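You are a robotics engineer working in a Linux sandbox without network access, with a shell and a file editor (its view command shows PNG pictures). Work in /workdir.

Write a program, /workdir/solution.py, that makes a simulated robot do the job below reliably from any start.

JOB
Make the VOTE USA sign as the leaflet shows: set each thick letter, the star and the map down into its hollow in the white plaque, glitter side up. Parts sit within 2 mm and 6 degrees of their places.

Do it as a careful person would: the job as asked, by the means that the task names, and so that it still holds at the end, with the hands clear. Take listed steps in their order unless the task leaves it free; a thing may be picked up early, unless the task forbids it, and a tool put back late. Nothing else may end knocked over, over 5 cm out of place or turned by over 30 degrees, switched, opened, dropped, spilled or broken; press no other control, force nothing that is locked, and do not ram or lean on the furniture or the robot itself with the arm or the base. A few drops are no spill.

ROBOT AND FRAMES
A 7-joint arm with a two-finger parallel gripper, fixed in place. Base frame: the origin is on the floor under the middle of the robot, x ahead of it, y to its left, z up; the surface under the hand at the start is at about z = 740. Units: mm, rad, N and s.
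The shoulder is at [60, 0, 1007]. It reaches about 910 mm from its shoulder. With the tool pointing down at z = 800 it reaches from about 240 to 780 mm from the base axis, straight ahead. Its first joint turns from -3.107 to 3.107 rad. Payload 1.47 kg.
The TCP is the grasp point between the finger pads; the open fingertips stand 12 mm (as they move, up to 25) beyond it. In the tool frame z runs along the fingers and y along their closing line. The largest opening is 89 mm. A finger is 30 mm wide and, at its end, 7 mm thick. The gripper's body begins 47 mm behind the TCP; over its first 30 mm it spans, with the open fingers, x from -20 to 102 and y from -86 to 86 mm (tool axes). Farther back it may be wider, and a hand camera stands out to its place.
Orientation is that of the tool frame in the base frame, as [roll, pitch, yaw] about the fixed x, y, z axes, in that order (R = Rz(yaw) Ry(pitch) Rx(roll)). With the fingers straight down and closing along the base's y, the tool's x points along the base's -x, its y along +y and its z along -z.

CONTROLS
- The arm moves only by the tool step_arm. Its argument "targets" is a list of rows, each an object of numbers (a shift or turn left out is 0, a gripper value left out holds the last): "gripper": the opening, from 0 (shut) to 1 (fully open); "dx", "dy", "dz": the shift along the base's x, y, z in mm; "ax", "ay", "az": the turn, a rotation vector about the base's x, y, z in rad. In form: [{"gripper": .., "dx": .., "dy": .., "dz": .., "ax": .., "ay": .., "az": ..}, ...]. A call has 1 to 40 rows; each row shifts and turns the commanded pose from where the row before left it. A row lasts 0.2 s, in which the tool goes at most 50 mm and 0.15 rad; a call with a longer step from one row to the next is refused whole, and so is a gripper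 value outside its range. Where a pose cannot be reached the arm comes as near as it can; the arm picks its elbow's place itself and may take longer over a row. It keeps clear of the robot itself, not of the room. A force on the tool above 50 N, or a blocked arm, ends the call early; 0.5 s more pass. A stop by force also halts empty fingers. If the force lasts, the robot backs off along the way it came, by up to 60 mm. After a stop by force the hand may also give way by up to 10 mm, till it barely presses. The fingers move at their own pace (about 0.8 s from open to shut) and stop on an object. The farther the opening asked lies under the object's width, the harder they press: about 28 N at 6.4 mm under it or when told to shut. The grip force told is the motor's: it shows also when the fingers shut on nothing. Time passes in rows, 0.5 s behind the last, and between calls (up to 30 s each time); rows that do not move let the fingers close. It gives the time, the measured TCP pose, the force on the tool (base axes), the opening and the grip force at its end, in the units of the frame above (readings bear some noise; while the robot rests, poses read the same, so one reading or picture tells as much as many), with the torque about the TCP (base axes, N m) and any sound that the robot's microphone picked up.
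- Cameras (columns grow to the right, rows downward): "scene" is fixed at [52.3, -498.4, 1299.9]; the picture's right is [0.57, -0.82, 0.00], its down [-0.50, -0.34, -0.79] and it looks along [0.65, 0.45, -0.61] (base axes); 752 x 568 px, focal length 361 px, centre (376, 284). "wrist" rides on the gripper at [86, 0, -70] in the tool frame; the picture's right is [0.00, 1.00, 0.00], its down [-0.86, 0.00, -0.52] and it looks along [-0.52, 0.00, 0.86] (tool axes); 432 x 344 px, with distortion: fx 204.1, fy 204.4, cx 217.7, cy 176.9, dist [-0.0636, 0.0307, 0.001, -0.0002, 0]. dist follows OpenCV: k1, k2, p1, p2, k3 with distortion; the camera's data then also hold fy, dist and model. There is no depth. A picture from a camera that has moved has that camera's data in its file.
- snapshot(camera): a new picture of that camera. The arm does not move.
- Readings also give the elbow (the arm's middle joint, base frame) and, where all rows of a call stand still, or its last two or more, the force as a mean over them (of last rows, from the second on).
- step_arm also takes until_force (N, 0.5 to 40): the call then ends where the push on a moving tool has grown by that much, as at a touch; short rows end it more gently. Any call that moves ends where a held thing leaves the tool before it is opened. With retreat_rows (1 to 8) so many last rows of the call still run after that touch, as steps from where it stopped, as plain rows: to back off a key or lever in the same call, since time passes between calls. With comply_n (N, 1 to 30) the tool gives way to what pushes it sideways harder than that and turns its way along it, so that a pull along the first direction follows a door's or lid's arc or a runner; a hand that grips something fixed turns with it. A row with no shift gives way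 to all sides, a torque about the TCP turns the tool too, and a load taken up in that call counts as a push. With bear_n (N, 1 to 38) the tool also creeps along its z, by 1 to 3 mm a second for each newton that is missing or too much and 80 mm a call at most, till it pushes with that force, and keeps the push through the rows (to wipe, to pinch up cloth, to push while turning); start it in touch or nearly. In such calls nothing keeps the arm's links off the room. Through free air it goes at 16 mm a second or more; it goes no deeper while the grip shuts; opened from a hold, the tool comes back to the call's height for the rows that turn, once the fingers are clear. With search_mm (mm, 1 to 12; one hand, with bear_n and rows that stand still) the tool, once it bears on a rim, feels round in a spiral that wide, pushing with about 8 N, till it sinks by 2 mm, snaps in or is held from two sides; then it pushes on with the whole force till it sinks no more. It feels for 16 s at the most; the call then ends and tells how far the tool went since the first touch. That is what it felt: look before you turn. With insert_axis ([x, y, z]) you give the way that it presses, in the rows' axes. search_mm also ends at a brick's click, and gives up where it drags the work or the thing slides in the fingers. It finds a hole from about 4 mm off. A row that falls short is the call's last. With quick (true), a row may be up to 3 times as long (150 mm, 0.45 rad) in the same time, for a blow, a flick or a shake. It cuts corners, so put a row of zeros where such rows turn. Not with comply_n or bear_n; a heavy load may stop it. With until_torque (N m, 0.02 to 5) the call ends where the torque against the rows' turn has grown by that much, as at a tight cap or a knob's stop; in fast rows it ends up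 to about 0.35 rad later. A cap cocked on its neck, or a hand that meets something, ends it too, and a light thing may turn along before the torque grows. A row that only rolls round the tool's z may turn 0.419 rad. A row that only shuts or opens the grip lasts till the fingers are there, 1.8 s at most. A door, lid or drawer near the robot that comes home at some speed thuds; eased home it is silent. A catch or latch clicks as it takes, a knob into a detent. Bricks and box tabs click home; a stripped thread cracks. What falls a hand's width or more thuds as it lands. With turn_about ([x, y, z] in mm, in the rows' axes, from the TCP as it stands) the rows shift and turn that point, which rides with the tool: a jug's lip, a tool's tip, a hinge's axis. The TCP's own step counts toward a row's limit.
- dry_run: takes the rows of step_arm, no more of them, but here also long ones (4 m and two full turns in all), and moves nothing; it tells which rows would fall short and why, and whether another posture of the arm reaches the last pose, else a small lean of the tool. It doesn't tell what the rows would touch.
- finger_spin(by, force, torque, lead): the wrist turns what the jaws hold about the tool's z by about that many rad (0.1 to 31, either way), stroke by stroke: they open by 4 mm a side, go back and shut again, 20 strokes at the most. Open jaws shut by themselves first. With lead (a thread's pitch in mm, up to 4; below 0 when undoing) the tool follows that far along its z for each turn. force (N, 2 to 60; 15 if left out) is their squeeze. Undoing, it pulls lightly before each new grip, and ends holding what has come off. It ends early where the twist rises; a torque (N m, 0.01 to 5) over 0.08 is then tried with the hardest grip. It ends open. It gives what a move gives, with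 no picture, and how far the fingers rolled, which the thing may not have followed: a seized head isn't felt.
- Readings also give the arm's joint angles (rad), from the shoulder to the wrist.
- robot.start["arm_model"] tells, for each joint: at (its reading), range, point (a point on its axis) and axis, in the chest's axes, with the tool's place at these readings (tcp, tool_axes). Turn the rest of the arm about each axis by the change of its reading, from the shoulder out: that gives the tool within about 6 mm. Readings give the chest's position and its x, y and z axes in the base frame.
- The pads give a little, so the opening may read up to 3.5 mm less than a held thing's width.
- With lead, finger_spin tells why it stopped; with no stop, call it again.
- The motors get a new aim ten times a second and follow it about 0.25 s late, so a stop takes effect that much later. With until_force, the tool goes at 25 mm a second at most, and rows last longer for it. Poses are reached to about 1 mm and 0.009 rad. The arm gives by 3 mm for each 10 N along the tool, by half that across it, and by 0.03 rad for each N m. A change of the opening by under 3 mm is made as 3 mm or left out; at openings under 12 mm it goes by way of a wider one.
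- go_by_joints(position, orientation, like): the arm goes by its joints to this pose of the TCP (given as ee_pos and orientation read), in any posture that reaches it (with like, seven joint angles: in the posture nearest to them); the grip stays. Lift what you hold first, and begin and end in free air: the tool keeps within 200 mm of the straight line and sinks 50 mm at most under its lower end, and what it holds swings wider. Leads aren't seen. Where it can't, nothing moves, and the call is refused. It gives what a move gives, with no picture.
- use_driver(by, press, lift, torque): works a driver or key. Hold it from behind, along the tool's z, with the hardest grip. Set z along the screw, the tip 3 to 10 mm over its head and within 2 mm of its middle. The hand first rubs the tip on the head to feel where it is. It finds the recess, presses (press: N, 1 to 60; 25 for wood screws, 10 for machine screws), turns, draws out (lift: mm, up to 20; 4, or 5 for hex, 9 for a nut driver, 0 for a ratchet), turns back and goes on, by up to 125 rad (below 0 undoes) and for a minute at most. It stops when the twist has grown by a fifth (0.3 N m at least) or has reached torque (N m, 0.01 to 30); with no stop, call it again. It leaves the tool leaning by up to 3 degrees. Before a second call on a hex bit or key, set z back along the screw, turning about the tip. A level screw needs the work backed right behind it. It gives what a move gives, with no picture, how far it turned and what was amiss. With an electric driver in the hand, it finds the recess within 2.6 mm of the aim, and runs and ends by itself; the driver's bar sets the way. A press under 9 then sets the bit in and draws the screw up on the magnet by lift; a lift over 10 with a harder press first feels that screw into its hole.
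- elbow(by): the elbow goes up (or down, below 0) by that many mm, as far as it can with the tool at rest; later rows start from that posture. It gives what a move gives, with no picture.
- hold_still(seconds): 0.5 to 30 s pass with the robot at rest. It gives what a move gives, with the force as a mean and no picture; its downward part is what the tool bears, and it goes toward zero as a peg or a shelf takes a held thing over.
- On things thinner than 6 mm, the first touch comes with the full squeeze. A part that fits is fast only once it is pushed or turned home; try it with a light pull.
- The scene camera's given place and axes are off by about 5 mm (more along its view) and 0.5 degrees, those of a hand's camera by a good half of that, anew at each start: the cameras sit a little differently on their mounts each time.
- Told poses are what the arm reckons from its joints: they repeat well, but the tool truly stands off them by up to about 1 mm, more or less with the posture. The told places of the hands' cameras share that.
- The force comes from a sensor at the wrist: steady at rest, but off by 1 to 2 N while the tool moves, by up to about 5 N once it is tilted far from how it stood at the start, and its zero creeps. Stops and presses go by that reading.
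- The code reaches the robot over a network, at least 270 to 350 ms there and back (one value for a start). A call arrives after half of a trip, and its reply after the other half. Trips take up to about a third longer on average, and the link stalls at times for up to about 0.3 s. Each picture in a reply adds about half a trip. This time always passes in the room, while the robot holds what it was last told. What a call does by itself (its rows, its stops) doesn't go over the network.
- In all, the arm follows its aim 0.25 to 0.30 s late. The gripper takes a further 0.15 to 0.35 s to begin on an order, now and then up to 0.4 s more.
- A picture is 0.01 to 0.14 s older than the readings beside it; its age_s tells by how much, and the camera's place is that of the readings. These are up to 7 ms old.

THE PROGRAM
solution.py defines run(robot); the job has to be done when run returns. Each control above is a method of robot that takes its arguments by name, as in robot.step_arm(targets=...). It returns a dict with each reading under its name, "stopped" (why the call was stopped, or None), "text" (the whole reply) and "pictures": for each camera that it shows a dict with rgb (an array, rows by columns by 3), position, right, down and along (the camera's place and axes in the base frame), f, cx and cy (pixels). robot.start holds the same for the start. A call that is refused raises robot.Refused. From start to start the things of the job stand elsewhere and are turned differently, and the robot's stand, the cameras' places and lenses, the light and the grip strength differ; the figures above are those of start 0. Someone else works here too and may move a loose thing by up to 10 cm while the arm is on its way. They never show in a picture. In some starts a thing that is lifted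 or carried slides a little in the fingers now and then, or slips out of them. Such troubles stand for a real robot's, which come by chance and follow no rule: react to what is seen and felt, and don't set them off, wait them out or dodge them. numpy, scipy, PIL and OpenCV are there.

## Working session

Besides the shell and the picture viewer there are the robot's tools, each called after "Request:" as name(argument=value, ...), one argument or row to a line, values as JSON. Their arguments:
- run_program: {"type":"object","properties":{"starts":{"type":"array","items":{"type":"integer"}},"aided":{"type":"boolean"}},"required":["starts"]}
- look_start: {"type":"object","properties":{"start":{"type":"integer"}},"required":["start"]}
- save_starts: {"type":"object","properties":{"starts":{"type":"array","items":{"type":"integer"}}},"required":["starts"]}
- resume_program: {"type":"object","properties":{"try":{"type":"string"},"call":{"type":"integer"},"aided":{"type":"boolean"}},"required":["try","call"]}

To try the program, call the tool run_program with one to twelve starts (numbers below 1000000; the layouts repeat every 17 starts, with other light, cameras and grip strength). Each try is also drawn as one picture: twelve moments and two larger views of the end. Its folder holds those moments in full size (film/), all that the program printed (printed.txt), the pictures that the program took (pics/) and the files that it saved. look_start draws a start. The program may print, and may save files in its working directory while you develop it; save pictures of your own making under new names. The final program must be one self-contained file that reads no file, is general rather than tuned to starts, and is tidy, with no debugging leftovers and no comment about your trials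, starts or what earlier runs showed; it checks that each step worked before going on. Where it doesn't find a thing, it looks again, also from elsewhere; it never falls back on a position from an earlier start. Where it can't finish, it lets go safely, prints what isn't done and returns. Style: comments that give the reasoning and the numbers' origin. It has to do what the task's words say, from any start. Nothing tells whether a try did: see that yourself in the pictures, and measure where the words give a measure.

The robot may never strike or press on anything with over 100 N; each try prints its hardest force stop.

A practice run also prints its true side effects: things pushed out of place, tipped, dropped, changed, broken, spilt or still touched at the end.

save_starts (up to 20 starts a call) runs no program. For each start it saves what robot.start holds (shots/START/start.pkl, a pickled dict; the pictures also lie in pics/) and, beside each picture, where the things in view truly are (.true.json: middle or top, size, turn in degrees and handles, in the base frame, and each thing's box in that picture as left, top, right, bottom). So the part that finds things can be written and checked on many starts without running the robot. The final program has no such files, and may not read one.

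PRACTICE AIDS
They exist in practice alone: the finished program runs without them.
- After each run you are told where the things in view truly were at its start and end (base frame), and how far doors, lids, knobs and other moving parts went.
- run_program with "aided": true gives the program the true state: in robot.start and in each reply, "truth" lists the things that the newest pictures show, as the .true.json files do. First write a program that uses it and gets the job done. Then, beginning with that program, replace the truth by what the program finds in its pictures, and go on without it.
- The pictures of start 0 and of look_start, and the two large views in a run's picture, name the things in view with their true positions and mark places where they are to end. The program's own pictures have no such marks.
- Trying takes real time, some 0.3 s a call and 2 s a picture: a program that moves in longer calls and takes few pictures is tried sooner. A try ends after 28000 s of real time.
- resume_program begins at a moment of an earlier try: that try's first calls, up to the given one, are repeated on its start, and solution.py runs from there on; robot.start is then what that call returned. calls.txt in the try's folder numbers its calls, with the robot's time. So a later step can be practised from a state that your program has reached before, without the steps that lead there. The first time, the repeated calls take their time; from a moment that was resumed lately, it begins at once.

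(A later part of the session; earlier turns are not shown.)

```bash
cd /workdir; sh dev/build.sh final; wc solution.py; cat dev/build.sh; sed -n 1,330p solution.py
```

```text
  2074  13356 105098 solution.py
cd /workdir/dev; if [ "$1" = final ]; then cat src/[0-8]*.py > ../solution.py; else cat src/*.py > ../solution.py; fi; python3 -m py_compile ../solution.py
"""Make the VOTE USA sign: set nine thick parts into their hollows in the white plaque.

The wrist camera is first calibrated on the plaque itself, and the table, the walls and the
standing leaflet are measured, because the hand has to work close to all of them. Then, in the
leaflet's order, each part is found, gripped by its sides, carried low to its hollow, set down by
touch, and felt to sit at the right height. A part that cannot be gripped that way where it lies
is first brought to a roomy spot. One that slips out of the fingers is looked for, taken off what
it fell on and, if need be, turned glitter side up again.

Units are mm, rad and N; poses on the table are [x, y, yaw] in the base frame.
"""
import collections
import contextlib
import copy
import functools
import itertools

import cv2
import numpy as np
from scipy import ndimage
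from scipy.spatial.transform import Rotation


# ---------------------------------------------------------------- plane geometry


def wrap(angle):
    return (angle + np.pi) % (2 * np.pi) - np.pi


def unit(angle):
    return np.stack([np.cos(angle), np.sin(angle)], -1)


def turned(points, angle):
    """Points turned about z; a third coordinate is kept."""
    out = np.array(points, float)
    c, s = np.cos(angle), np.sin(angle)
    out[..., :2] = out[..., :2] @ np.array([[c, s], [-s, c]])
    return out


def placed(points, pose):
    """Points of a thing's own frame in the frame in which it has this pose."""
    out = turned(points, pose[2])
    out[..., :2] += pose[:2]
    return out


def local(points, pose):
    """The reverse of placed."""
    out = np.array(points, float)
    out[..., :2] -= pose[:2]
    return turned(out, -pose[2])


def compose(pose, inner):
    return np.r_[placed(inner[:2], pose), pose[2] + inner[2]]


def relative(pose, frame):
    return np.r_[local(pose[:2], frame), wrap(pose[2] - frame[2])]


def at_height(points, z):
    points = np.asarray(points, float)
    return np.concatenate([points, np.full(points.shape[:-1] + (1,), z)], -1)


def arc(centre, radius, start, end, count=24):
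    return np.asarray(centre) + radius * unit(np.radians(np.linspace(start, end, count)))


def polygon(text):
    return np.array([pair.split(",") for pair in text.split()], float)


def mirrored(text):
    """A polygon that is symmetric about x = 0, from its right half."""
    half = polygon(text)
    return np.vstack([half, half[::-1] * [-1, 1]])


def trace(loop, step):
    """Evenly spaced points on a closed loop, with the normals that point out of it."""
    ring = np.vstack([loop, loop[:1]])
    if np.sum(ring[:-1, 0] * ring[1:, 1] - ring[:-1, 1] * ring[1:, 0]) < 0:
        ring = ring[::-1]
    run = np.r_[0, np.cumsum(np.linalg.norm(np.diff(ring, axis=0), axis=1))]

    def point(s):
        return np.stack([np.interp(s % run[-1], run, ring[:, i]) for i in (0, 1)], 1)

    s = np.arange(0, run[-1], step)
    ahead = point(s + 0.7) - point(s - 0.7)
    ahead /= np.linalg.norm(ahead, axis=1, keepdims=True)
    return point(s), np.stack([ahead[:, 1], -ahead[:, 0]], 1)


class Shape:
    """A flat outline with holes, in its own frame."""

    def __init__(self, outer, holes=()):
        self.outer, self.holes = outer, list(holes)
        self.radius = np.linalg.norm(outer, axis=1).max()

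    def edge(self, step):
        """Points on all its edges, with the normals that point away from the material."""
        loops = [trace(loop, step) for loop in [self.outer] + self.holes]
        return (np.vstack([points for points, _ in loops]),
                np.vstack([loops[0][1]] + [-normals for _, normals in loops[1:]]))

    @functools.cache
    def distances(self):
        """A picture, at 1 mm, of the distance to the outer outline; zero inside."""
        return ndimage.distance_transform_edt(np.pad(Shape(self.outer).stencil(0, 1), 80) < 0.3)

    def distance(self, points, pose):
        """How far points are from the shape, as seen from above; good up to 80 mm."""
        image = self.distances()
        at = local(points[..., :2], pose) + len(image) // 2
        return ndimage.map_coordinates(image, [at[..., 1], at[..., 0]], order=1, cval=80)

    @functools.cache
    def stencil(self, yaw, res):
        """The filled shape as a square picture about its origin, rows along y."""
        size, fine = 2 * int(self.radius / res + 2) + 1, 4
        image = np.zeros((size * fine, size * fine), np.uint8)
        loops = [(turned(loop, yaw) / res + size / 2) * fine - 0.5
                 for loop in [self.outer] + self.holes]
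        cv2.fillPoly(image, [np.round(loop * 16).astype(np.int32) for loop in loops], 255, shift=4)
        return cv2.resize(image, (size, size), interpolation=cv2.INTER_AREA) / np.float32(255)


# ---------------------------------------------------------------- the kit
# All outlines were traced from calibrated close-up pictures of the plaque and the parts. A part's
# origin is the middle of its bounding box, with x to the right and y up as the sign is read.

PART_HEIGHT = 16.0
PLAQUE_HEIGHT = 18.0
HOLLOW_DEPTH = 6.0
CLEARANCE = 0.76  # between a part and the wall of its hollow


class Part(Shape):
    def __init__(self, name, home, outer, holes=(), symmetry=1, gold=True):
        super().__init__(outer, holes)
        self.name, self.gold = name, gold
        self.home = np.r_[home, 0.0]  # its place in the plaque's frame
        self.symmetry = symmetry  # how many turns of it look and fit alike
        self.turns = 0.001 if name == "O" else 1  # whether its yaw can be seen
        self.yaws = np.radians(np.arange(0, 360 / symmetry, 6))  # at which it is looked for
        points, normals = trace(outer, 0.5)
        self.hollow = placed(points + CLEARANCE * normals, self.home)
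        inner = ndimage.binary_erosion(self.stencil(0, 1) > 0.5, iterations=3)
        self.core = np.argwhere(inner)[:, ::-1] - len(inner) // 2  # points well inside its face

    def back(self):
        """Its shape when it lies face down."""
        return Part(self.name, (0, 0), self.outer * [-1, 1])


# The leaflet's steps: first VOTE, then USA, then the star and the map.
PARTS = [
    Part("V", (-98.15, 32.05), mirrored("0.6,-5.5 1.3,-4.3 9.7,19.9 19.8,19.9 4.8,-20")),
    Part("O", (-47.1, 31.85), arc((0, 0), 21.4, 0, 355, 72), [arc((0, 0), 12.1, 0, 350, 36)], 24),
    Part("T", (1.97, 32.04), mirrored("17.1,20 17.1,10.9 5.6,10.9 4.7,10 4.7,-20")),
    Part("E", (43.78, 32.12), polygon(
        "-13.9,20 -13.9,-20 13.9,-20 13.9,-11.5 -4.4,-11.5 -4.4,-4.2 12.1,-4.2 12.1,4 -4.4,4 "
        "-4.4,11.4 13.9,11.4 13.9,20")),
    Part("U", (-96.12, -32.16), mirrored(
        "1.3,-10.8 3.6,-10.2 5.6,-9.1 6.8,-7.7 7.4,-5.4 7.4,20 16.5,20 16.5,-6.1 15.8,-9.5 "
        "14.4,-12.9 11.7,-16.1 9.3,-17.7 5.2,-19.3 1.6,-20.1")),
    Part("S", (-53.05, -32.12), polygon(
        "-8.6,19.4 -12.9,16.5 -14.6,14.4 -16.3,11 -16.1,6.1 -14.8,3.3 -11.5,-0.2 -9.6,-1.4 "
        "-5.8,-3.4 1.4,-4.5 4.2,-5.4 6.5,-6.9 7.1,-8.4 6.2,-10.2 4.6,-11.1 2.7,-11.6 -1.9,-11.6 "
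        "-4.8,-11.1 -7.6,-9.2 -8.8,-6.9 -16.7,-9.1 -15.8,-13 -14.2,-15.3 -11.6,-17.6 -8.8,-19 "
        "-5.3,-20 0.4,-20.6 3.9,-20.5 9.5,-18.9 12.6,-16.8 14.5,-14.3 16.3,-9.9 16.2,-6.3 14,-2.2 "
        "11.2,0.4 9,2 6,3.2 -4.2,5.7 -6.6,7.3 -7.2,9 -5.8,10.8 -4.1,11.6 -0.9,11.8 3,11.6 6.6,10.4 "
        "8.8,7.1 16.8,9.3 16,12.7 14,15.6 11.6,17.7 8.8,19.2 2.8,20.5 -3.3,20.6"), symmetry=2),
    Part("A", (-4.1, -32.08), mirrored("5,20 22.8,-20 12.6,-20 9.4,-12.2 8.2,-11.2"),
         [polygon("0,9.6 -5.5,-3.05 5.5,-3.05")]),
    # The star alone has its origin elsewhere, at its centre of symmetry.
    Part("star", (95.0, 29.88), np.vstack(
        [turned(polygon("0.8,23.1 0,23.6 -0.8,23.1 -6.7,9.25"), k * 2 * np.pi / 5) for k in range(5)]),
        symmetry=5, gold=False),
    Part("map", (75.95, -31.97), polygon(
        "34.6,19.2 33,23.2 32,24 29.7,22.1 28.7,17.3 24.6,14.9 23.5,13 21.5,11.5 20.4,9.1 19.1,8.5 "
        "18,9.1 17.4,11 15.4,13.9 12.1,15.3 7.7,15.9 4.6,17.4 -0.8,17.7 -12.4,17 -23.5,17.5 "
        "-28.1,18.7 -32.9,17.6 -33.5,16.8 -34.8,4.5 -32.9,-3 -30.8,-7.3 -26.6,-11.6 -19.9,-14.8 "
        "-16.5,-15.2 -12,-15.1 -7.8,-18.7 -4.7,-19 -2.6,-20.4 -1.5,-22.7 -0.4,-23.5 2.3,-23.9 "
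        "3.4,-20.7 4.9,-19.1 7.6,-17.7 10.8,-17.9 14.2,-15.5 19,-14.9 20.3,-15.6 23.9,-21.4 "
        "25.9,-21.5 27.1,-20.7 26.9,-17 24.8,-12.8 24.4,-10.3 25.8,-7.4 29.8,-2.3 29.4,1.6 30,3.9 "
        "30,7.2 33.4,10.8 33.1,14"), gold=False),
]

# 260 x 134 mm, with corners of 9 mm radius.
PLAQUE_RIM = np.vstack([arc((x * 121, y * 58), 9, 90 * k, 90 * k + 90, 8)
                        for k, (x, y) in enumerate([(1, 1), (-1, 1), (-1, -1), (1, -1)])])
PLAQUE = Shape(PLAQUE_RIM, [part.hollow for part in PARTS])


# ---------------------------------------------------------------- the hand's shape (tool frame)

FINGER_WIDTH = 30.0
FINGER_END = 7.0  # thickness of a finger's last 13 mm; above that it is twice as thick
FULL_OPENING = 88.9


def fingertip(opening):
    """How far the fingertips stand beyond the TCP: they swing on links 55 mm long."""
    sideways = 35.5 - (FULL_OPENING - opening) / 2
    return 12.0 + np.sqrt(55.0 ** 2 - sideways ** 2) - 42.0


def yaw_of(axes):
    """The direction in which the camera stands out from a tool with this rotation matrix."""
    return np.arctan2(axes[0, 1], -axes[1, 1])


def corners(xs, ys, zs):
    return np.array(list(itertools.product(xs, ys, zs)), float)


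def finger_blocks(opening):
    """Convex blocks that cover both fingers and their links, as measured in pictures."""
    inner, tip, half = opening / 2, fingertip(opening), FINGER_WIDTH / 2
    blocks = [corners((-half, half), (inner, inner + FINGER_END), (tip, tip - 38)),
              corners((-half, half), (inner, inner + 2 * FINGER_END), (tip - 12, tip - 45)),
              np.vstack([corners((-19, 19), (inner + 2, inner + 19), (tip - 38,)),
                         corners((-19, 19), (8, inner + 50), (-52,))])]
    return blocks + [block * [1, -1, 1] for block in blocks]


# ---------------------------------------------------------------- pictures


class View:
    """One picture and the camera that took it.

    mount corrects the told camera pose: a shift (mm) and a turn (in 1/200 rad, so that both act
    alike at working distance) in the camera's own axes. hand is the tool's position, rotation and
    opening, for blanking out the fingers.
    """

    def __init__(self, picture, mount=np.zeros(6), hand=None):
        self.rgb = np.asarray(picture["rgb"], np.float32)
        self.told = np.asarray(picture["position"], float)
        self.told_axes = np.array([picture["right"], picture["down"], picture["along"]], float).T
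        self.focal = np.array([picture["f"], picture.get("fy", picture["f"])], float)
        # The told centre counts from the picture's corner, array indices from a pixel's middle.
        self.centre = np.array([picture["cx"], picture["cy"]], float) - 0.5
        self.dist = picture.get("dist", np.zeros(5))
        self.hand = hand
        self.set_mount(mount)

    def pose(self, mount):
        return (self.told + self.told_axes @ mount[:3],
                self.told_axes @ Rotation.from_rotvec(mount[3:] / 200).as_matrix())

    def set_mount(self, mount):
        self.position, self.axes = self.pose(mount)
        blind = np.zeros(self.rgb.shape[:2], np.uint8)
        if self.hand:
            position, rotation, opening = self.hand
            for block in finger_blocks(opening):
                pixels = self.project(block @ rotation.T + position, limit=np.inf)
                cv2.fillConvexPoly(blind, cv2.convexHull(np.round(pixels).astype(np.int32)), 1)
            blind[-16:] = 1  # the gripper's body
            margin = 5 if mount.any() else 25  # before calibration the fingers' place is vague
            blind = cv2.dilate(blind, np.ones((margin, margin), np.uint8))
        self.clear = np.pad(1 - blind[2:-2, 2:-2], 2).astype(np.float32)

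    def without(self, points):
        """The same view, but blind where a convex thing with these corners stands."""
        view = copy.copy(self)
        hull = cv2.convexHull(np.round(self.project(points, limit=np.inf)).astype(np.int32))
        view.clear = cv2.fillConvexPoly(self.clear.copy(), hull, 0)
        return view

    def project(self, points, mount=None, limit=3.0):
        """Pixels of base-frame points; those behind or far beside the camera get -1000."""
        position, axes = (self.position, self.axes) if mount is None else self.pose(mount)
        q = (points - position) @ axes
        depth = np.maximum(q[..., 2], 1.0)
        x, y = q[..., 0] / depth, q[..., 1] / depth
        outside = (q[..., 2] < 1) | (x * x + y * y > limit)
        r2 = np.minimum(x * x + y * y, 3.0)
        k1, k2, p1, p2, k3 = self.dist
        gain = 1 + r2 * (k1 + r2 * (k2 + r2 * k3))
        bent = np.stack([x * gain + 2 * p1 * x * y + p2 * (r2 + 2 * x * x),
                         y * gain + 2 * p2 * x * y + p1 * (r2 + 2 * y * y)], -1)
        return np.where(outside[..., None], -1000.0, bent * self.focal + self.centre)

    def sees(self, pixels):
        return cv2.remap(self.clear, np.float32(pixels), None, cv2.INTER_NEAREST) > 0.5

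    def whiteness(self):
        """High on white only: hollows, parts and the table each lack at least one colour."""
        return np.log(self.rgb.min(axis=2) + 20)

    def light(self):
        """Linear red, 1 on white. The lens blurs linear light, so edges lie true only in that."""
        return (self.rgb[..., 0] / max(np.percentile(self.rgb[..., 0], 97), 1)) ** 2


def sample(image, pixels):
    return cv2.remap(image, np.float32(pixels), None, cv2.INTER_CUBIC,
                     borderMode=cv2.BORDER_REPLICATE)


def correlate(image, kernel):
    return cv2.filter2D(np.float32(image), -1, np.float32(kernel), borderType=cv2.BORDER_CONSTANT)


def best_yaws(yaws, scores_at):
    best, best_yaw = -np.inf, 0.0
    for yaw in yaws:
        scores = scores_at(yaw)
        best, best_yaw = np.maximum(best, scores), np.where(scores > best, yaw, best_yaw)
    return best, best_yaw


class Grid:
    """A square of base-frame points on which pictures are laid out as seen from above.
    It is level, or turned about its middle by the rotation vector lean."""

    def __init__(self, centre, half, res, z, lean=np.zeros(3)):
        steps = np.arange(-int(half / res), int(half / res) + 1) * res
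```

Request:
run_program(
  starts=[300,301,302,303,304,305,306,307,308,309,310,311],
)

```text
start 300: the program ran to its end; ended at 801 s after 483 calls; force stops 0; side effects: none; picture: runs/044_start300/film.png
truly, at the start (base frame, mm): sign plaque middle [479.0, 234.0, 749.0], turned -42.0 degrees; thick v letter middle [594.0, 72.0, 748.0], turned 90.0 degrees; thick o letter middle [513.0, -38.0, 748.0], turned -18.0 degrees; thick t letter middle [345.0, 160.0, 748.0], turned -91.0 degrees; thick e letter middle [715.0, -42.0, 748.0], turned -116.0 degrees; thick u letter middle [463.0, 31.0, 748.0], turned -30.0 degrees; thick s letter middle [659.0, 113.0, 748.0], turned -174.0 degrees; thick a letter middle [418.0, 98.0, 748.0], turned 38.0 degrees; thick red star middle [783.0, 101.0, 748.0], turned 9.0 degrees; thick glitter map inlay middle [598.0, -82.0, 748.0], turned 116.0 degrees; sign leaflet middle [603.0, 382.0, 873.0], turned -44.0 degrees
truly, at the end (base frame, mm): sign plaque middle [478.0, 234.0, 749.0], turned -42.0 degrees; thick v letter middle [427.0, 324.0, 760.0], turned -42.0 degrees; thick o letter middle [465.0, 290.0, 760.0], turned 151.0 degrees; thick t letter middle [501.0, 257.0, 760.0], turned -41.0 degrees; thick e letter middle [533.0, 229.0, 760.0], turned -42.0 degrees; thick u letter middle [386.0, 274.0, 760.0], turned -42.0 degrees; thick s letter middle [417.0, 245.0, 760.0], turned -42.0 degrees; thick a letter middle [454.0, 214.0, 760.0], turned -42.0 degrees; thick red star middle [569.0, 191.0, 760.0], turned 175.0 degrees; thick glitter map inlay middle [514.0, 160.0, 760.0], turned -42.0 degrees; sign leaflet middle [603.0, 382.0, 873.0], turned -44.0 degrees; thumb nut middle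 [141.0, 411.0, 746.0], turned -45.0 degrees; clamp frame middle [187.0, 527.0, 757.0], turned -43.0 degrees; frame rest middle [187.0, 527.0, 746.0], turned -45.0 degrees; thumb nut middle [86.0, 438.0, 746.0], turned -45.0 degrees
All nine parts sit in their hollows.

start 301: the program ran to its end; ended at 889 s after 531 calls; force stops 0; side effects: none; picture: runs/044_start301/film.png
truly, at the start (base frame, mm): sign plaque middle [446.0, -69.0, 749.0], turned -90.0 degrees; thick v letter middle [339.0, -343.0, 748.0], turned 59.0 degrees; thick o letter middle [361.0, -261.0, 748.0], turned -165.0 degrees; thick t letter middle [484.0, -393.0, 748.0], turned -119.0 degrees; thick e letter middle [507.0, -290.0, 748.0], turned -60.0 degrees; thick u letter middle [409.0, -344.0, 748.0], turned -88.0 degrees; thick s letter middle [321.0, -434.0, 748.0], turned 74.0 degrees; thick a letter middle [400.0, -437.0, 748.0], turned 139.0 degrees; thick red star middle [502.0, -474.0, 748.0], turned 33.0 degrees; thick glitter map inlay middle [323.0, -12.0, 748.0], turned 57.0 degrees
truly, at the end (base frame, mm): sign plaque middle [446.0, -69.0, 749.0], turned -90.0 degrees; thick v letter middle [478.0, 29.0, 760.0], turned -90.0 degrees; thick o letter middle [478.0, -22.0, 760.0], turned 15.0 degrees; thick t letter middle [478.0, -71.0, 760.0], turned -90.0 degrees; thick e letter middle [479.0, -113.0, 760.0], turned -91.0 degrees; thick u letter middle [414.0, 26.0, 760.0], turned -90.0 degrees; thick s letter middle [414.0, -16.0, 760.0], turned 90.0 degrees; thick a letter middle [415.0, -65.0, 760.0], turned -89.0 degrees; thick red star middle [475.0, -163.0, 760.0], turned 53.0 degrees; thick glitter map inlay middle [414.0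, -145.0, 760.0], turned -90.0 degrees; sign leaflet middle [651.0, -145.0, 873.0], turned -90.0 degrees; thumb nut middle [340.0, 241.0, 746.0], turned -90.0 degrees; clamp frame middle [455.0, 290.0, 757.0], turned -88.0 degrees; frame rest middle [455.0, 290.0, 746.0], turned -90.0 degrees; thumb nut middle [320.0, 299.0, 746.0], turned -90.0 degrees; thumb nut middle [340.0, 357.0, 746.0], turned -90.0 degrees
All nine parts sit in their hollows.

start 302: the program ran to its end; ended at 1660 s after 960 calls; force stops 0; side effects: none; picture: runs/044_start302/film.png
truly, at the start (base frame, mm): sign plaque middle [457.0, 338.0, 749.0], turned -44.0 degrees; thick v letter middle [614.0, 59.0, 748.0], turned -89.0 degrees; thick o letter middle [487.0, 144.0, 748.0], turned 173.0 degrees; thick t letter middle [558.0, 198.0, 748.0], turned 50.0 degrees; thick e letter middle [697.0, 71.0, 748.0], turned -28.0 degrees; thick u letter middle [558.0, 108.0, 748.0], turned -41.0 degrees; thick s letter middle [337.0, 250.0, 748.0], turned -176.0 degrees; thick a letter middle [845.0, 244.0, 748.0], turned 6.0 degrees; thick red star middle [780.0, 123.0, 748.0], turned -17.0 degrees; thick glitter map inlay middle [648.0, 172.0, 748.0], turned 4.0 degrees; sign leaflet middle [631.0, 429.0, 873.0], turned -45.0 degrees
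truly, at the end (base frame, mm): sign plaque middle [457.0, 338.0, 749.0], turned -44.0 degrees; thick v letter middle [409.0, 430.0, 760.0], turned -44.0 degrees; thick o letter middle [445.0, 395.0, 760.0], turned 9.0 degrees; thick t letter middle [481.0, 360.0, 760.0], turned -44.0 degrees; thick e letter middle [511.0, 331.0, 760.0], turned -45.0 degrees; thick u letter middle [366.0, 383.0, 760.0], turned -44.0 degrees; thick s letter middle [397.0, 352.0, 760.0], turned -45.0 degrees; thick a letter middle [432.0, 319.0, 760.0], turned -45.0 degrees; thick red star middle [545.0, 292.0, 760.0], turned 171.0 degrees; thick glitter map inlay middle [489.0, 263.0, 760.0], turned -44.0 degrees; sign leaflet middle [631.0, 429.0, 873.0], turned -45.0 degrees; thumb nut middle [141.0, 482.0, 746.0], turned -45.0 degrees; clamp frame middle [188.0, 597.0, 757.0], turned -43.0 degrees; frame rest middle [188.0, 597.0, 746.0], turned -45.0 degrees; thumb nut middle [86.0, 508.0, 746.0], turned -45.0 degrees; thumb nut middle [59.0, 564.0, 746.0], turned -45.0 degrees
All nine parts sit in their hollows.

start 303: the program ran to its end; ended at 1738 s after 974 calls; force stops 0; side effects: none; picture: runs/044_start303/film.png
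truly, at the start (base frame, mm): sign plaque middle [421.0, -9.0, 749.0], turned -93.0 degrees; thick v letter middle [337.0, -350.0, 748.0], turned -55.0 degrees; thick o letter middle [361.0, -227.0, 748.0], turned -86.0 degrees; thick t letter middle [446.0, -281.0, 748.0], turned 133.0 degrees; thick e letter middle [577.0, -365.0, 748.0], turned 154.0 degrees; thick u letter middle [453.0, -185.0, 748.0], turned 122.0 degrees; thick s letter middle [322.0, -426.0, 748.0], turned -28.0 degrees; thick a letter middle [294.0, -192.0, 748.0], turned -107.0 degrees; thick red star middle [489.0, -383.0, 748.0], turned -45.0 degrees; thick glitter map inlay middle [290.0, -88.0, 748.0], turned 11.0 degrees; sign leaflet middle [644.0, -103.0, 873.0], turned -92.0 degrees; thumb nut middle [340.0, 291.0, 746.0], turned -90.0 degrees; clamp frame middle [455.0, 340.0, 757.0], turned -88.0 degrees; frame rest middle [455.0, 340.0, 746.0], turned -90.0 degrees; thumb nut middle [320.0, 349.0, 746.0], turned -90.0 degrees
truly, at the end (base frame, mm): sign plaque middle [421.0, -9.0, 749.0], turned -93.0 degrees; thick v letter middle [459.0, 87.0, 760.0], turned -93.0 degrees; thick o letter middle [456.0, 36.0, 760.0], turned -149.0 degrees; thick t letter middle [454.0, -13.0, 760.0], turned -92.0 degrees; thick e letter middle [452.0, -55.0, 760.0], turned -93.0 degrees; thick u letter middle [395.0, 88.0, 760.0], turned -93.0 degrees; thick s letter middle [392.0, 46.0, 760.0], turned 87.0 degrees; thick a letter middle [390.0, -3.0, 760.0], turned -93.0 degrees; thick glitter map inlay middle [386.0, -84.0, 760.0], turned -93.0 degrees; sign leaflet middle [644.0, -103.0, 873.0], turned -92.0 degrees; thumb nut middle [340.0, 291.0, 746.0], turned -90.0 degrees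; clamp frame middle [455.0, 340.0, 757.0], turned -88.0 degrees; frame rest middle [455.0, 340.0, 746.0], turned -90.0 degrees; thumb nut middle [320.0, 349.0, 746.0], turned -90.0 degrees; thumb nut middle [340.0, 407.0, 746.0], turned -90.0 degrees
Not in the plaque: star

start 304: the program ran to its end; ended at 1080 s after 689 calls; force stops 0; side effects: none; picture: runs/044_start304/film.png
truly, at the start (base frame, mm): sign plaque middle [497.0, 342.0, 749.0], turned -43.0 degrees; thick v letter middle [804.0, 70.0, 748.0], turned 99.0 degrees; thick o letter middle [650.0, 40.0, 748.0], turned -9.0 degrees; thick t letter middle [696.0, 211.0, 748.0], turned -59.0 degrees; thick e letter middle [469.0, 159.0, 748.0], turned 29.0 degrees; thick u letter middle [709.0, 0.0, 748.0], turned -130.0 degrees; thick s letter middle [606.0, 171.0, 748.0], turned -35.0 degrees; thick a letter middle [552.0, 102.0, 748.0], turned -145.0 degrees; thick red star middle [727.0, 106.0, 748.0], turned -85.0 degrees; thick glitter map inlay middle [866.0, 129.0, 748.0], turned 44.0 degrees; thumb nut middle [212.0, 481.0, 746.0], turned -45.0 degrees; sign leaflet middle [725.0, 404.0, 873.0], turned -44.0 degrees
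truly, at the end (base frame, mm): sign plaque middle [494.0, 344.0, 749.0], turned -42.0 degrees; thick v letter middle [443.0, 434.0, 760.0], turned -42.0 degrees; thick o letter middle [481.0, 400.0, 760.0], turned 158.0 degrees; thick t letter middle [517.0, 366.0, 760.0], turned -42.0 degrees; thick e letter middle [548.0, 338.0, 760.0], turned -42.0 degrees; thick u letter middle [401.0, 386.0, 760.0], turned -43.0 degrees; thick s letter middle [433.0, 357.0, 760.0], turned -43.0 degrees; thick a letter middle [470.0, 324.0, 760.0], turned -42.0 degrees; thick red star middle [583.0, 304.0, 760.0], turned 30.0 degrees; thick glitter map inlay middle [529.0, 270.0, 760.0], turned -42.0 degrees; sign leaflet middle [725.0, 404.0, 873.0], turned -44.0 degrees; thumb nut middle [212.0, 481.0, 746.0], turned -45.0 degrees; clamp frame middle [258.0, 597.0, 757.0], turned -43.0 degrees; frame rest middle [258.0, 597.0, 746.0], turned -45.0 degrees; thumb nut middle [156.0, 508.0, 746.0], turned -45.0 degrees; thumb nut middle [130.0, 564.0, 746.0], turned -45.0 degrees
All nine parts sit in their hollows.

start 305: the program ran to its end; ended at 750 s after 435 calls; force stops 0; side effects: none; picture: runs/044_start305/film.png
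truly, at the start (base frame, mm): sign plaque middle [349.0, 386.0, 749.0], turned -64.0 degrees; thick v letter middle [546.0, 72.0, 748.0], turned 118.0 degrees; thick o letter middle [687.0, 182.0, 748.0], turned 112.0 degrees; thick t letter middle [425.0, 167.0, 748.0], turned -95.0 degrees; thick e letter middle [750.0, 281.0, 748.0], turned -57.0 degrees; thick u letter middle [466.0, 114.0, 748.0], turned 178.0 degrees; thick s letter middle [575.0, 217.0, 748.0], turned 26.0 degrees; thick a letter middle [634.0, 137.0, 748.0], turned 144.0 degrees; thick red star middle [517.0, 7.0, 748.0], turned 124.0 degrees; thick glitter map inlay middle [481.0, 238.0, 748.0], turned 56.0 degrees; sign leaflet middle [570.0, 479.0, 873.0], turned -45.0 degrees
truly, at the end (base frame, mm): sign plaque middle [349.0, 386.0, 749.0], turned -64.0 degrees; thick v letter middle [335.0, 488.0, 760.0], turned -63.0 degrees; thick o letter middle [357.0, 442.0, 760.0], turned -102.0 degrees; thick t letter middle [379.0, 398.0, 760.0], turned -63.0 degrees; thick e letter middle [398.0, 361.0, 760.0], turned -64.0 degrees; thick u letter middle [278.0, 458.0, 760.0], turned -63.0 degrees; thick s letter middle [297.0, 419.0, 760.0], turned 116.0 degrees; thick a letter middle [319.0, 376.0, 760.0], turned -64.0 degrees; thick red star middle [421.0, 315.0, 760.0], turned -64.0 degrees; thick glitter map inlay middle [354.0, 304.0, 760.0], turned -64.0 degrees; sign leaflet middle [570.0, 479.0, 873.0], turned -45.0 degrees; thumb nut middle [70.0, 552.0, 746.0], turned -45.0 degrees; clamp frame middle [117.0, 668.0, 757.0], turned -43.0 degrees; frame rest middle [117.0, 668.0, 746.0], turned -45.0 degrees; thumb nut middle [15.0, 579.0, 746.0], turned -45.0 degrees; thumb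 nut middle [-12.0, 634.0, 746.0], turned -45.0 degrees
All nine parts sit in their hollows.

start 306: the program ran to its end; ended at 1018 s after 613 calls; force stops 0; side effects: none; picture: runs/044_start306/film.png
truly, at the start (base frame, mm): sign plaque middle [398.0, 309.0, 749.0], turned -52.0 degrees; thick v letter middle [659.0, -3.0, 748.0], turned -31.0 degrees; thick o letter middle [530.0, 152.0, 748.0], turned 130.0 degrees; thick t letter middle [591.0, 190.0, 748.0], turned 27.0 degrees; thick e letter middle [551.0, -65.0, 748.0], turned -162.0 degrees; thick u letter middle [783.0, 148.0, 748.0], turned -157.0 degrees; thick s letter middle [668.0, 120.0, 748.0], turned -48.0 degrees; thick a letter middle [376.0, 149.0, 748.0], turned 105.0 degrees; thick red star middle [443.0, 60.0, 748.0], turned 103.0 degrees; thick glitter map inlay middle [566.0, 54.0, 748.0], turned -50.0 degrees; sign leaflet middle [602.0, 382.0, 873.0], turned -45.0 degrees; clamp frame middle [152.0, 562.0, 757.0], turned -43.0 degrees
truly, at the end (base frame, mm): sign plaque middle [398.0, 309.0, 749.0], turned -52.0 degrees; thick v letter middle [364.0, 407.0, 760.0], turned -53.0 degrees; thick o letter middle [395.0, 367.0, 760.0], turned -133.0 degrees; thick t letter middle [425.0, 328.0, 760.0], turned -52.0 degrees; thick e letter middle [451.0, 294.0, 760.0], turned -52.0 degrees; thick u letter middle [314.0, 366.0, 760.0], turned -53.0 degrees; thick s letter middle [340.0, 332.0, 760.0], turned -53.0 degrees; thick a letter middle [371.0, 293.0, 760.0], turned -52.0 degrees; thick red star middle [482.0, 252.0, 760.0], turned -124.0 degrees; thick glitter map inlay middle [420.0, 230.0, 760.0], turned -52.0 degrees; sign leaflet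 middle [602.0, 382.0, 873.0], turned -45.0 degrees; thumb nut middle [105.0, 446.0, 746.0], turned -45.0 degrees; clamp frame middle [152.0, 562.0, 757.0], turned -43.0 degrees; frame rest middle [152.0, 562.0, 746.0], turned -45.0 degrees; thumb nut middle [50.0, 473.0, 746.0], turned -45.0 degrees
All nine parts sit in their hollows.

start 307: the program ran to its end; ended at 719 s after 416 calls; force stops 0; side effects: none; picture: runs/044_start307/film.png
truly, at the start (base frame, mm): sign plaque middle [480.0, 309.0, 749.0], turned -47.0 degrees; thick v letter middle [547.0, 81.0, 748.0], turned 54.0 degrees; thick o letter middle [657.0, -28.0, 748.0], turned -129.0 degrees; thick e letter middle [411.0, 125.0, 748.0], turned 26.0 degrees; thick u letter middle [646.0, -104.0, 748.0], turned 44.0 degrees; thick s letter middle [731.0, 15.0, 748.0], turned -61.0 degrees; thick a letter middle [482.0, 138.0, 748.0], turned 146.0 degrees; thick red star middle [796.0, 140.0, 748.0], turned 85.0 degrees; thick glitter map inlay middle [650.0, 150.0, 748.0], turned -25.0 degrees; thumb nut middle [176.0, 446.0, 746.0], turned -45.0 degrees; clamp frame middle [223.0, 562.0, 757.0], turned -43.0 degrees; frame rest middle [223.0, 562.0, 746.0], turned -45.0 degrees; thumb nut middle [121.0, 473.0, 746.0], turned -45.0 degrees; thumb nut middle [94.0, 528.0, 746.0], turned -45.0 degrees; thumb nut middle [39.0, 555.0, 746.0], turned -45.0 degrees
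truly, at the end (base frame, mm): sign plaque middle [480.0, 309.0, 749.0], turned -47.0 degrees; thick v letter middle [436.0, 403.0, 760.0], turned -48.0 degrees; thick o letter middle [471.0, 366.0, 760.0], turned -56.0 degrees; thick t letter middle [505.0, 330.0, 760.0], turned -46.0 degrees; thick e letter middle [534.0, 300.0, 760.0], turned -47.0 degrees; thick u letter middle [391.0, 357.0, 760.0], turned -47.0 degrees; thick s letter middle [420.0, 326.0, 760.0], turned -47.0 degrees; thick a letter middle [455.0, 291.0, 760.0], turned -47.0 degrees; thick red star middle [568.0, 259.0, 760.0], turned 169.0 degrees; thick glitter map inlay middle [509.0, 232.0, 760.0], turned -46.0 degrees; sign leaflet middle [672.0, 382.0, 873.0], turned -45.0 degrees; thumb nut middle [176.0, 446.0, 746.0], turned -45.0 degrees; clamp frame middle [223.0, 562.0, 757.0], turned -43.0 degrees; frame rest middle [223.0, 562.0, 746.0], turned -45.0 degrees; thumb nut middle [121.0, 473.0, 746.0], turned -45.0 degrees; thumb nut middle [94.0, 528.0, 746.0], turned -45.0 degrees
All nine parts sit in their hollows.

start 308: the program ran to its end; ended at 796 s after 446 calls; force stops 0; side effects: none; picture: runs/044_start308/film.png
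truly, at the start (base frame, mm): sign plaque middle [338.0, 474.0, 749.0], turned 117.0 degrees; thick v letter middle [818.0, 245.0, 748.0], turned -177.0 degrees; thick o letter middle [582.0, 44.0, 748.0], turned -161.0 degrees; thick t letter middle [747.0, 132.0, 748.0], turned -59.0 degrees; thick e letter middle [678.0, 100.0, 748.0], turned -44.0 degrees; thick u letter middle [466.0, 143.0, 748.0], turned 19.0 degrees; thick s letter middle [534.0, 288.0, 748.0], turned -17.0 degrees; thick a letter middle [396.0, 269.0, 748.0], turned 25.0 degrees; thick red star middle [660.0, 195.0, 748.0], turned 165.0 degrees; thick glitter map inlay middle [586.0, 146.0, 748.0], turned -46.0 degrees
truly, at the end (base frame, mm): sign plaque middle [338.0, 474.0, 749.0], turned 117.0 degrees; thick v letter middle [354.0, 372.0, 760.0], turned 117.0 degrees; thick o letter middle [331.0, 418.0, 760.0], turned 46.0 degrees; thick t letter middle [308.0, 462.0, 760.0], turned 118.0 degrees; thick e letter middle [290.0, 499.0, 760.0], turned 118.0 degrees; thick u letter middle [410.0, 404.0, 760.0], turned 118.0 degrees; thick s letter middle [391.0, 442.0, 760.0], turned 116.0 degrees; thick a letter middle [369.0, 486.0, 760.0], turned 117.0 degrees; thick red star middle [267.0, 547.0, 760.0], turned 45.0 degrees; thick glitter map inlay middle [332.0, 557.0, 760.0], turned 117.0 degrees; sign leaflet middle [629.0, 499.0, 873.0], turned -45.0 degrees; thumb nut middle [141.0, 552.0, 746.0], turned -45.0 degrees; clamp frame middle [188.0, 668.0, 757.0], turned -43.0 degrees; frame rest middle [188.0, 668.0, 746.0], turned -45.0 degrees; thumb nut middle [86.0, 579.0, 746.0], turned -45.0 degrees; thumb nut middle [59.0, 634.0, 746.0], turned -45.0 degrees
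All nine parts sit in their hollows.

start 309: the program ran to its end; ended at 851 s after 469 calls; force stops 0; side effects: none; picture: runs/044_start309/film.png
truly, at the start (base frame, mm): sign plaque middle [327.0, 485.0, 749.0], turned -49.0 degrees; thick v letter middle [679.0, 193.0, 748.0], turned -15.0 degrees; thick o letter middle [506.0, 266.0, 748.0], turned -40.0 degrees; thick t letter middle [260.0, 381.0, 748.0], turned -168.0 degrees; thick e letter middle [552.0, 123.0, 748.0], turned 128.0 degrees; thick u letter middle [549.0, 326.0, 748.0], turned 12.0 degrees; thick s letter middle [459.0, 350.0, 748.0], turned 9.0 degrees; thick a letter middle [416.0, 256.0, 748.0], turned 3.0 degrees; thick red star middle [788.0, 315.0, 748.0], turned -167.0 degrees; thick glitter map inlay middle [572.0, 214.0, 748.0], turned -53.0 degrees; sign leaflet middle [604.0, 518.0, 873.0], turned -47.0 degrees
truly, at the end (base frame, mm): sign plaque middle [327.0, 485.0, 749.0], turned -49.0 degrees; thick v letter middle [288.0, 580.0, 760.0], turned -50.0 degrees; thick o letter middle [321.0, 541.0, 760.0], turned -60.0 degrees; thick t letter middle [353.0, 504.0, 760.0], turned -49.0 degrees; thick e letter middle [380.0, 472.0, 760.0], turned -49.0 degrees; thick u letter middle [240.0, 537.0, 760.0], turned -50.0 degrees; thick s letter middle [269.0, 504.0, 760.0], turned 130.0 degrees; thick a letter middle [300.0, 467.0, 760.0], turned -49.0 degrees; thick red star middle [411.0, 434.0, 760.0], turned 23.0 degrees; thick glitter map inlay middle [353.0, 406.0, 760.0], turned -49.0 degrees; sign leaflet middle [604.0, 518.0, 873.0], turned -47.0 degrees
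All nine parts sit in their hollows.

start 310: the program ran to its end; ended at 700 s after 400 calls; force stops 0; side effects: none; picture: runs/044_start310/film.png
truly, at the start (base frame, mm): sign plaque middle [294.0, 409.0, 749.0], turned -45.0 degrees; thick v letter middle [652.0, 171.0, 748.0], turned -132.0 degrees; thick o letter middle [364.0, 129.0, 748.0], turned -69.0 degrees; thick t letter middle [404.0, 227.0, 748.0], turned 68.0 degrees; thick e letter middle [503.0, 67.0, 748.0], turned -146.0 degrees; thick u letter middle [537.0, 233.0, 748.0], turned -34.0 degrees; thick s letter middle [169.0, 339.0, 748.0], turned -62.0 degrees; thick a letter middle [282.0, 230.0, 748.0], turned -19.0 degrees; thick red star middle [727.0, 290.0, 748.0], turned 73.0 degrees; thick glitter map inlay middle [497.0, 162.0, 748.0], turned -40.0 degrees; sign leaflet middle [432.0, 531.0, 873.0], turned -46.0 degrees
truly, at the end (base frame, mm): sign plaque middle [294.0, 409.0, 749.0], turned -45.0 degrees; thick v letter middle [248.0, 501.0, 760.0], turned -45.0 degrees; thick o letter middle [283.0, 465.0, 760.0], turned 157.0 degrees; thick t letter middle [318.0, 430.0, 760.0], turned -45.0 degrees; thick e letter middle [348.0, 401.0, 760.0], turned -44.0 degrees; thick u letter middle [204.0, 454.0, 760.0], turned -45.0 degrees; thick s letter middle [234.0, 424.0, 760.0], turned -45.0 degrees; thick a letter middle [269.0, 390.0, 760.0], turned -44.0 degrees; thick red star middle [385.0, 362.0, 760.0], turned -117.0 degrees; thick glitter map inlay middle [326.0, 333.0, 760.0], turned -45.0 degrees; sign leaflet middle [432.0, 531.0, 873.0], turned -46.0 degrees; thumb nut middle [-1.0, 552.0, 746.0], turned -45.0 degrees; clamp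 frame middle [46.0, 668.0, 757.0], turned -43.0 degrees; frame rest middle [46.0, 668.0, 746.0], turned -45.0 degrees; thumb nut middle [-56.0, 579.0, 746.0], turned -45.0 degrees; thumb nut middle [-83.0, 634.0, 746.0], turned -45.0 degrees
All nine parts sit in their hollows.

start 311: the program ran to its end; ended at 1045 s after 592 calls; force stops 0; side effects: none; picture: runs/044_start311/film.png
truly, at the start (base frame, mm): sign plaque middle [178.0, 378.0, 749.0], turned -53.0 degrees; thick v letter middle [553.0, 123.0, 748.0], turned -68.0 degrees; thick o letter middle [470.0, 169.0, 748.0], turned -128.0 degrees; thick t letter middle [659.0, 260.0, 748.0], turned -70.0 degrees; thick e letter middle [680.0, 343.0, 748.0], turned -150.0 degrees; thick u letter middle [386.0, 326.0, 748.0], turned 37.0 degrees; thick s letter middle [641.0, 176.0, 748.0], turned -139.0 degrees; thick a letter middle [431.0, 284.0, 748.0], turned -132.0 degrees; thick red star middle [443.0, 82.0, 748.0], turned -117.0 degrees; thick glitter map inlay middle [386.0, 199.0, 748.0], turned -40.0 degrees
truly, at the end (base frame, mm): sign plaque middle [171.0, 436.0, 749.0], turned -55.0 degrees; thick v letter middle [141.0, 535.0, 760.0], turned -55.0 degrees; thick o letter middle [170.0, 493.0, 760.0], turned -153.0 degrees; thick t letter middle [198.0, 453.0, 760.0], turned -56.0 degrees; thick e letter middle [222.0, 418.0, 760.0], turned -56.0 degrees; thick u letter middle [90.0, 496.0, 760.0], turned -55.0 degrees; thick s letter middle [114.0, 461.0, 760.0], turned -56.0 degrees; thick a letter middle [142.0, 421.0, 760.0], turned -55.0 degrees; thick red star middle [251.0, 376.0, 760.0], turned -55.0 degrees; thick glitter map inlay middle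 [188.0, 355.0, 760.0], turned -55.0 degrees; thumb nut middle [-1.0, 552.0, 746.0], turned -45.0 degrees; clamp frame middle [46.0, 668.0, 757.0], turned -43.0 degrees; frame rest middle [46.0, 668.0, 746.0], turned -45.0 degrees; thumb nut middle [-56.0, 579.0, 746.0], turned -45.0 degrees; thumb nut middle [-83.0, 634.0, 746.0], turned -45.0 degrees; sign leaflet middle [446.0, 509.0, 873.0], turned -44.0 degrees
All nine parts sit in their hollows.
```

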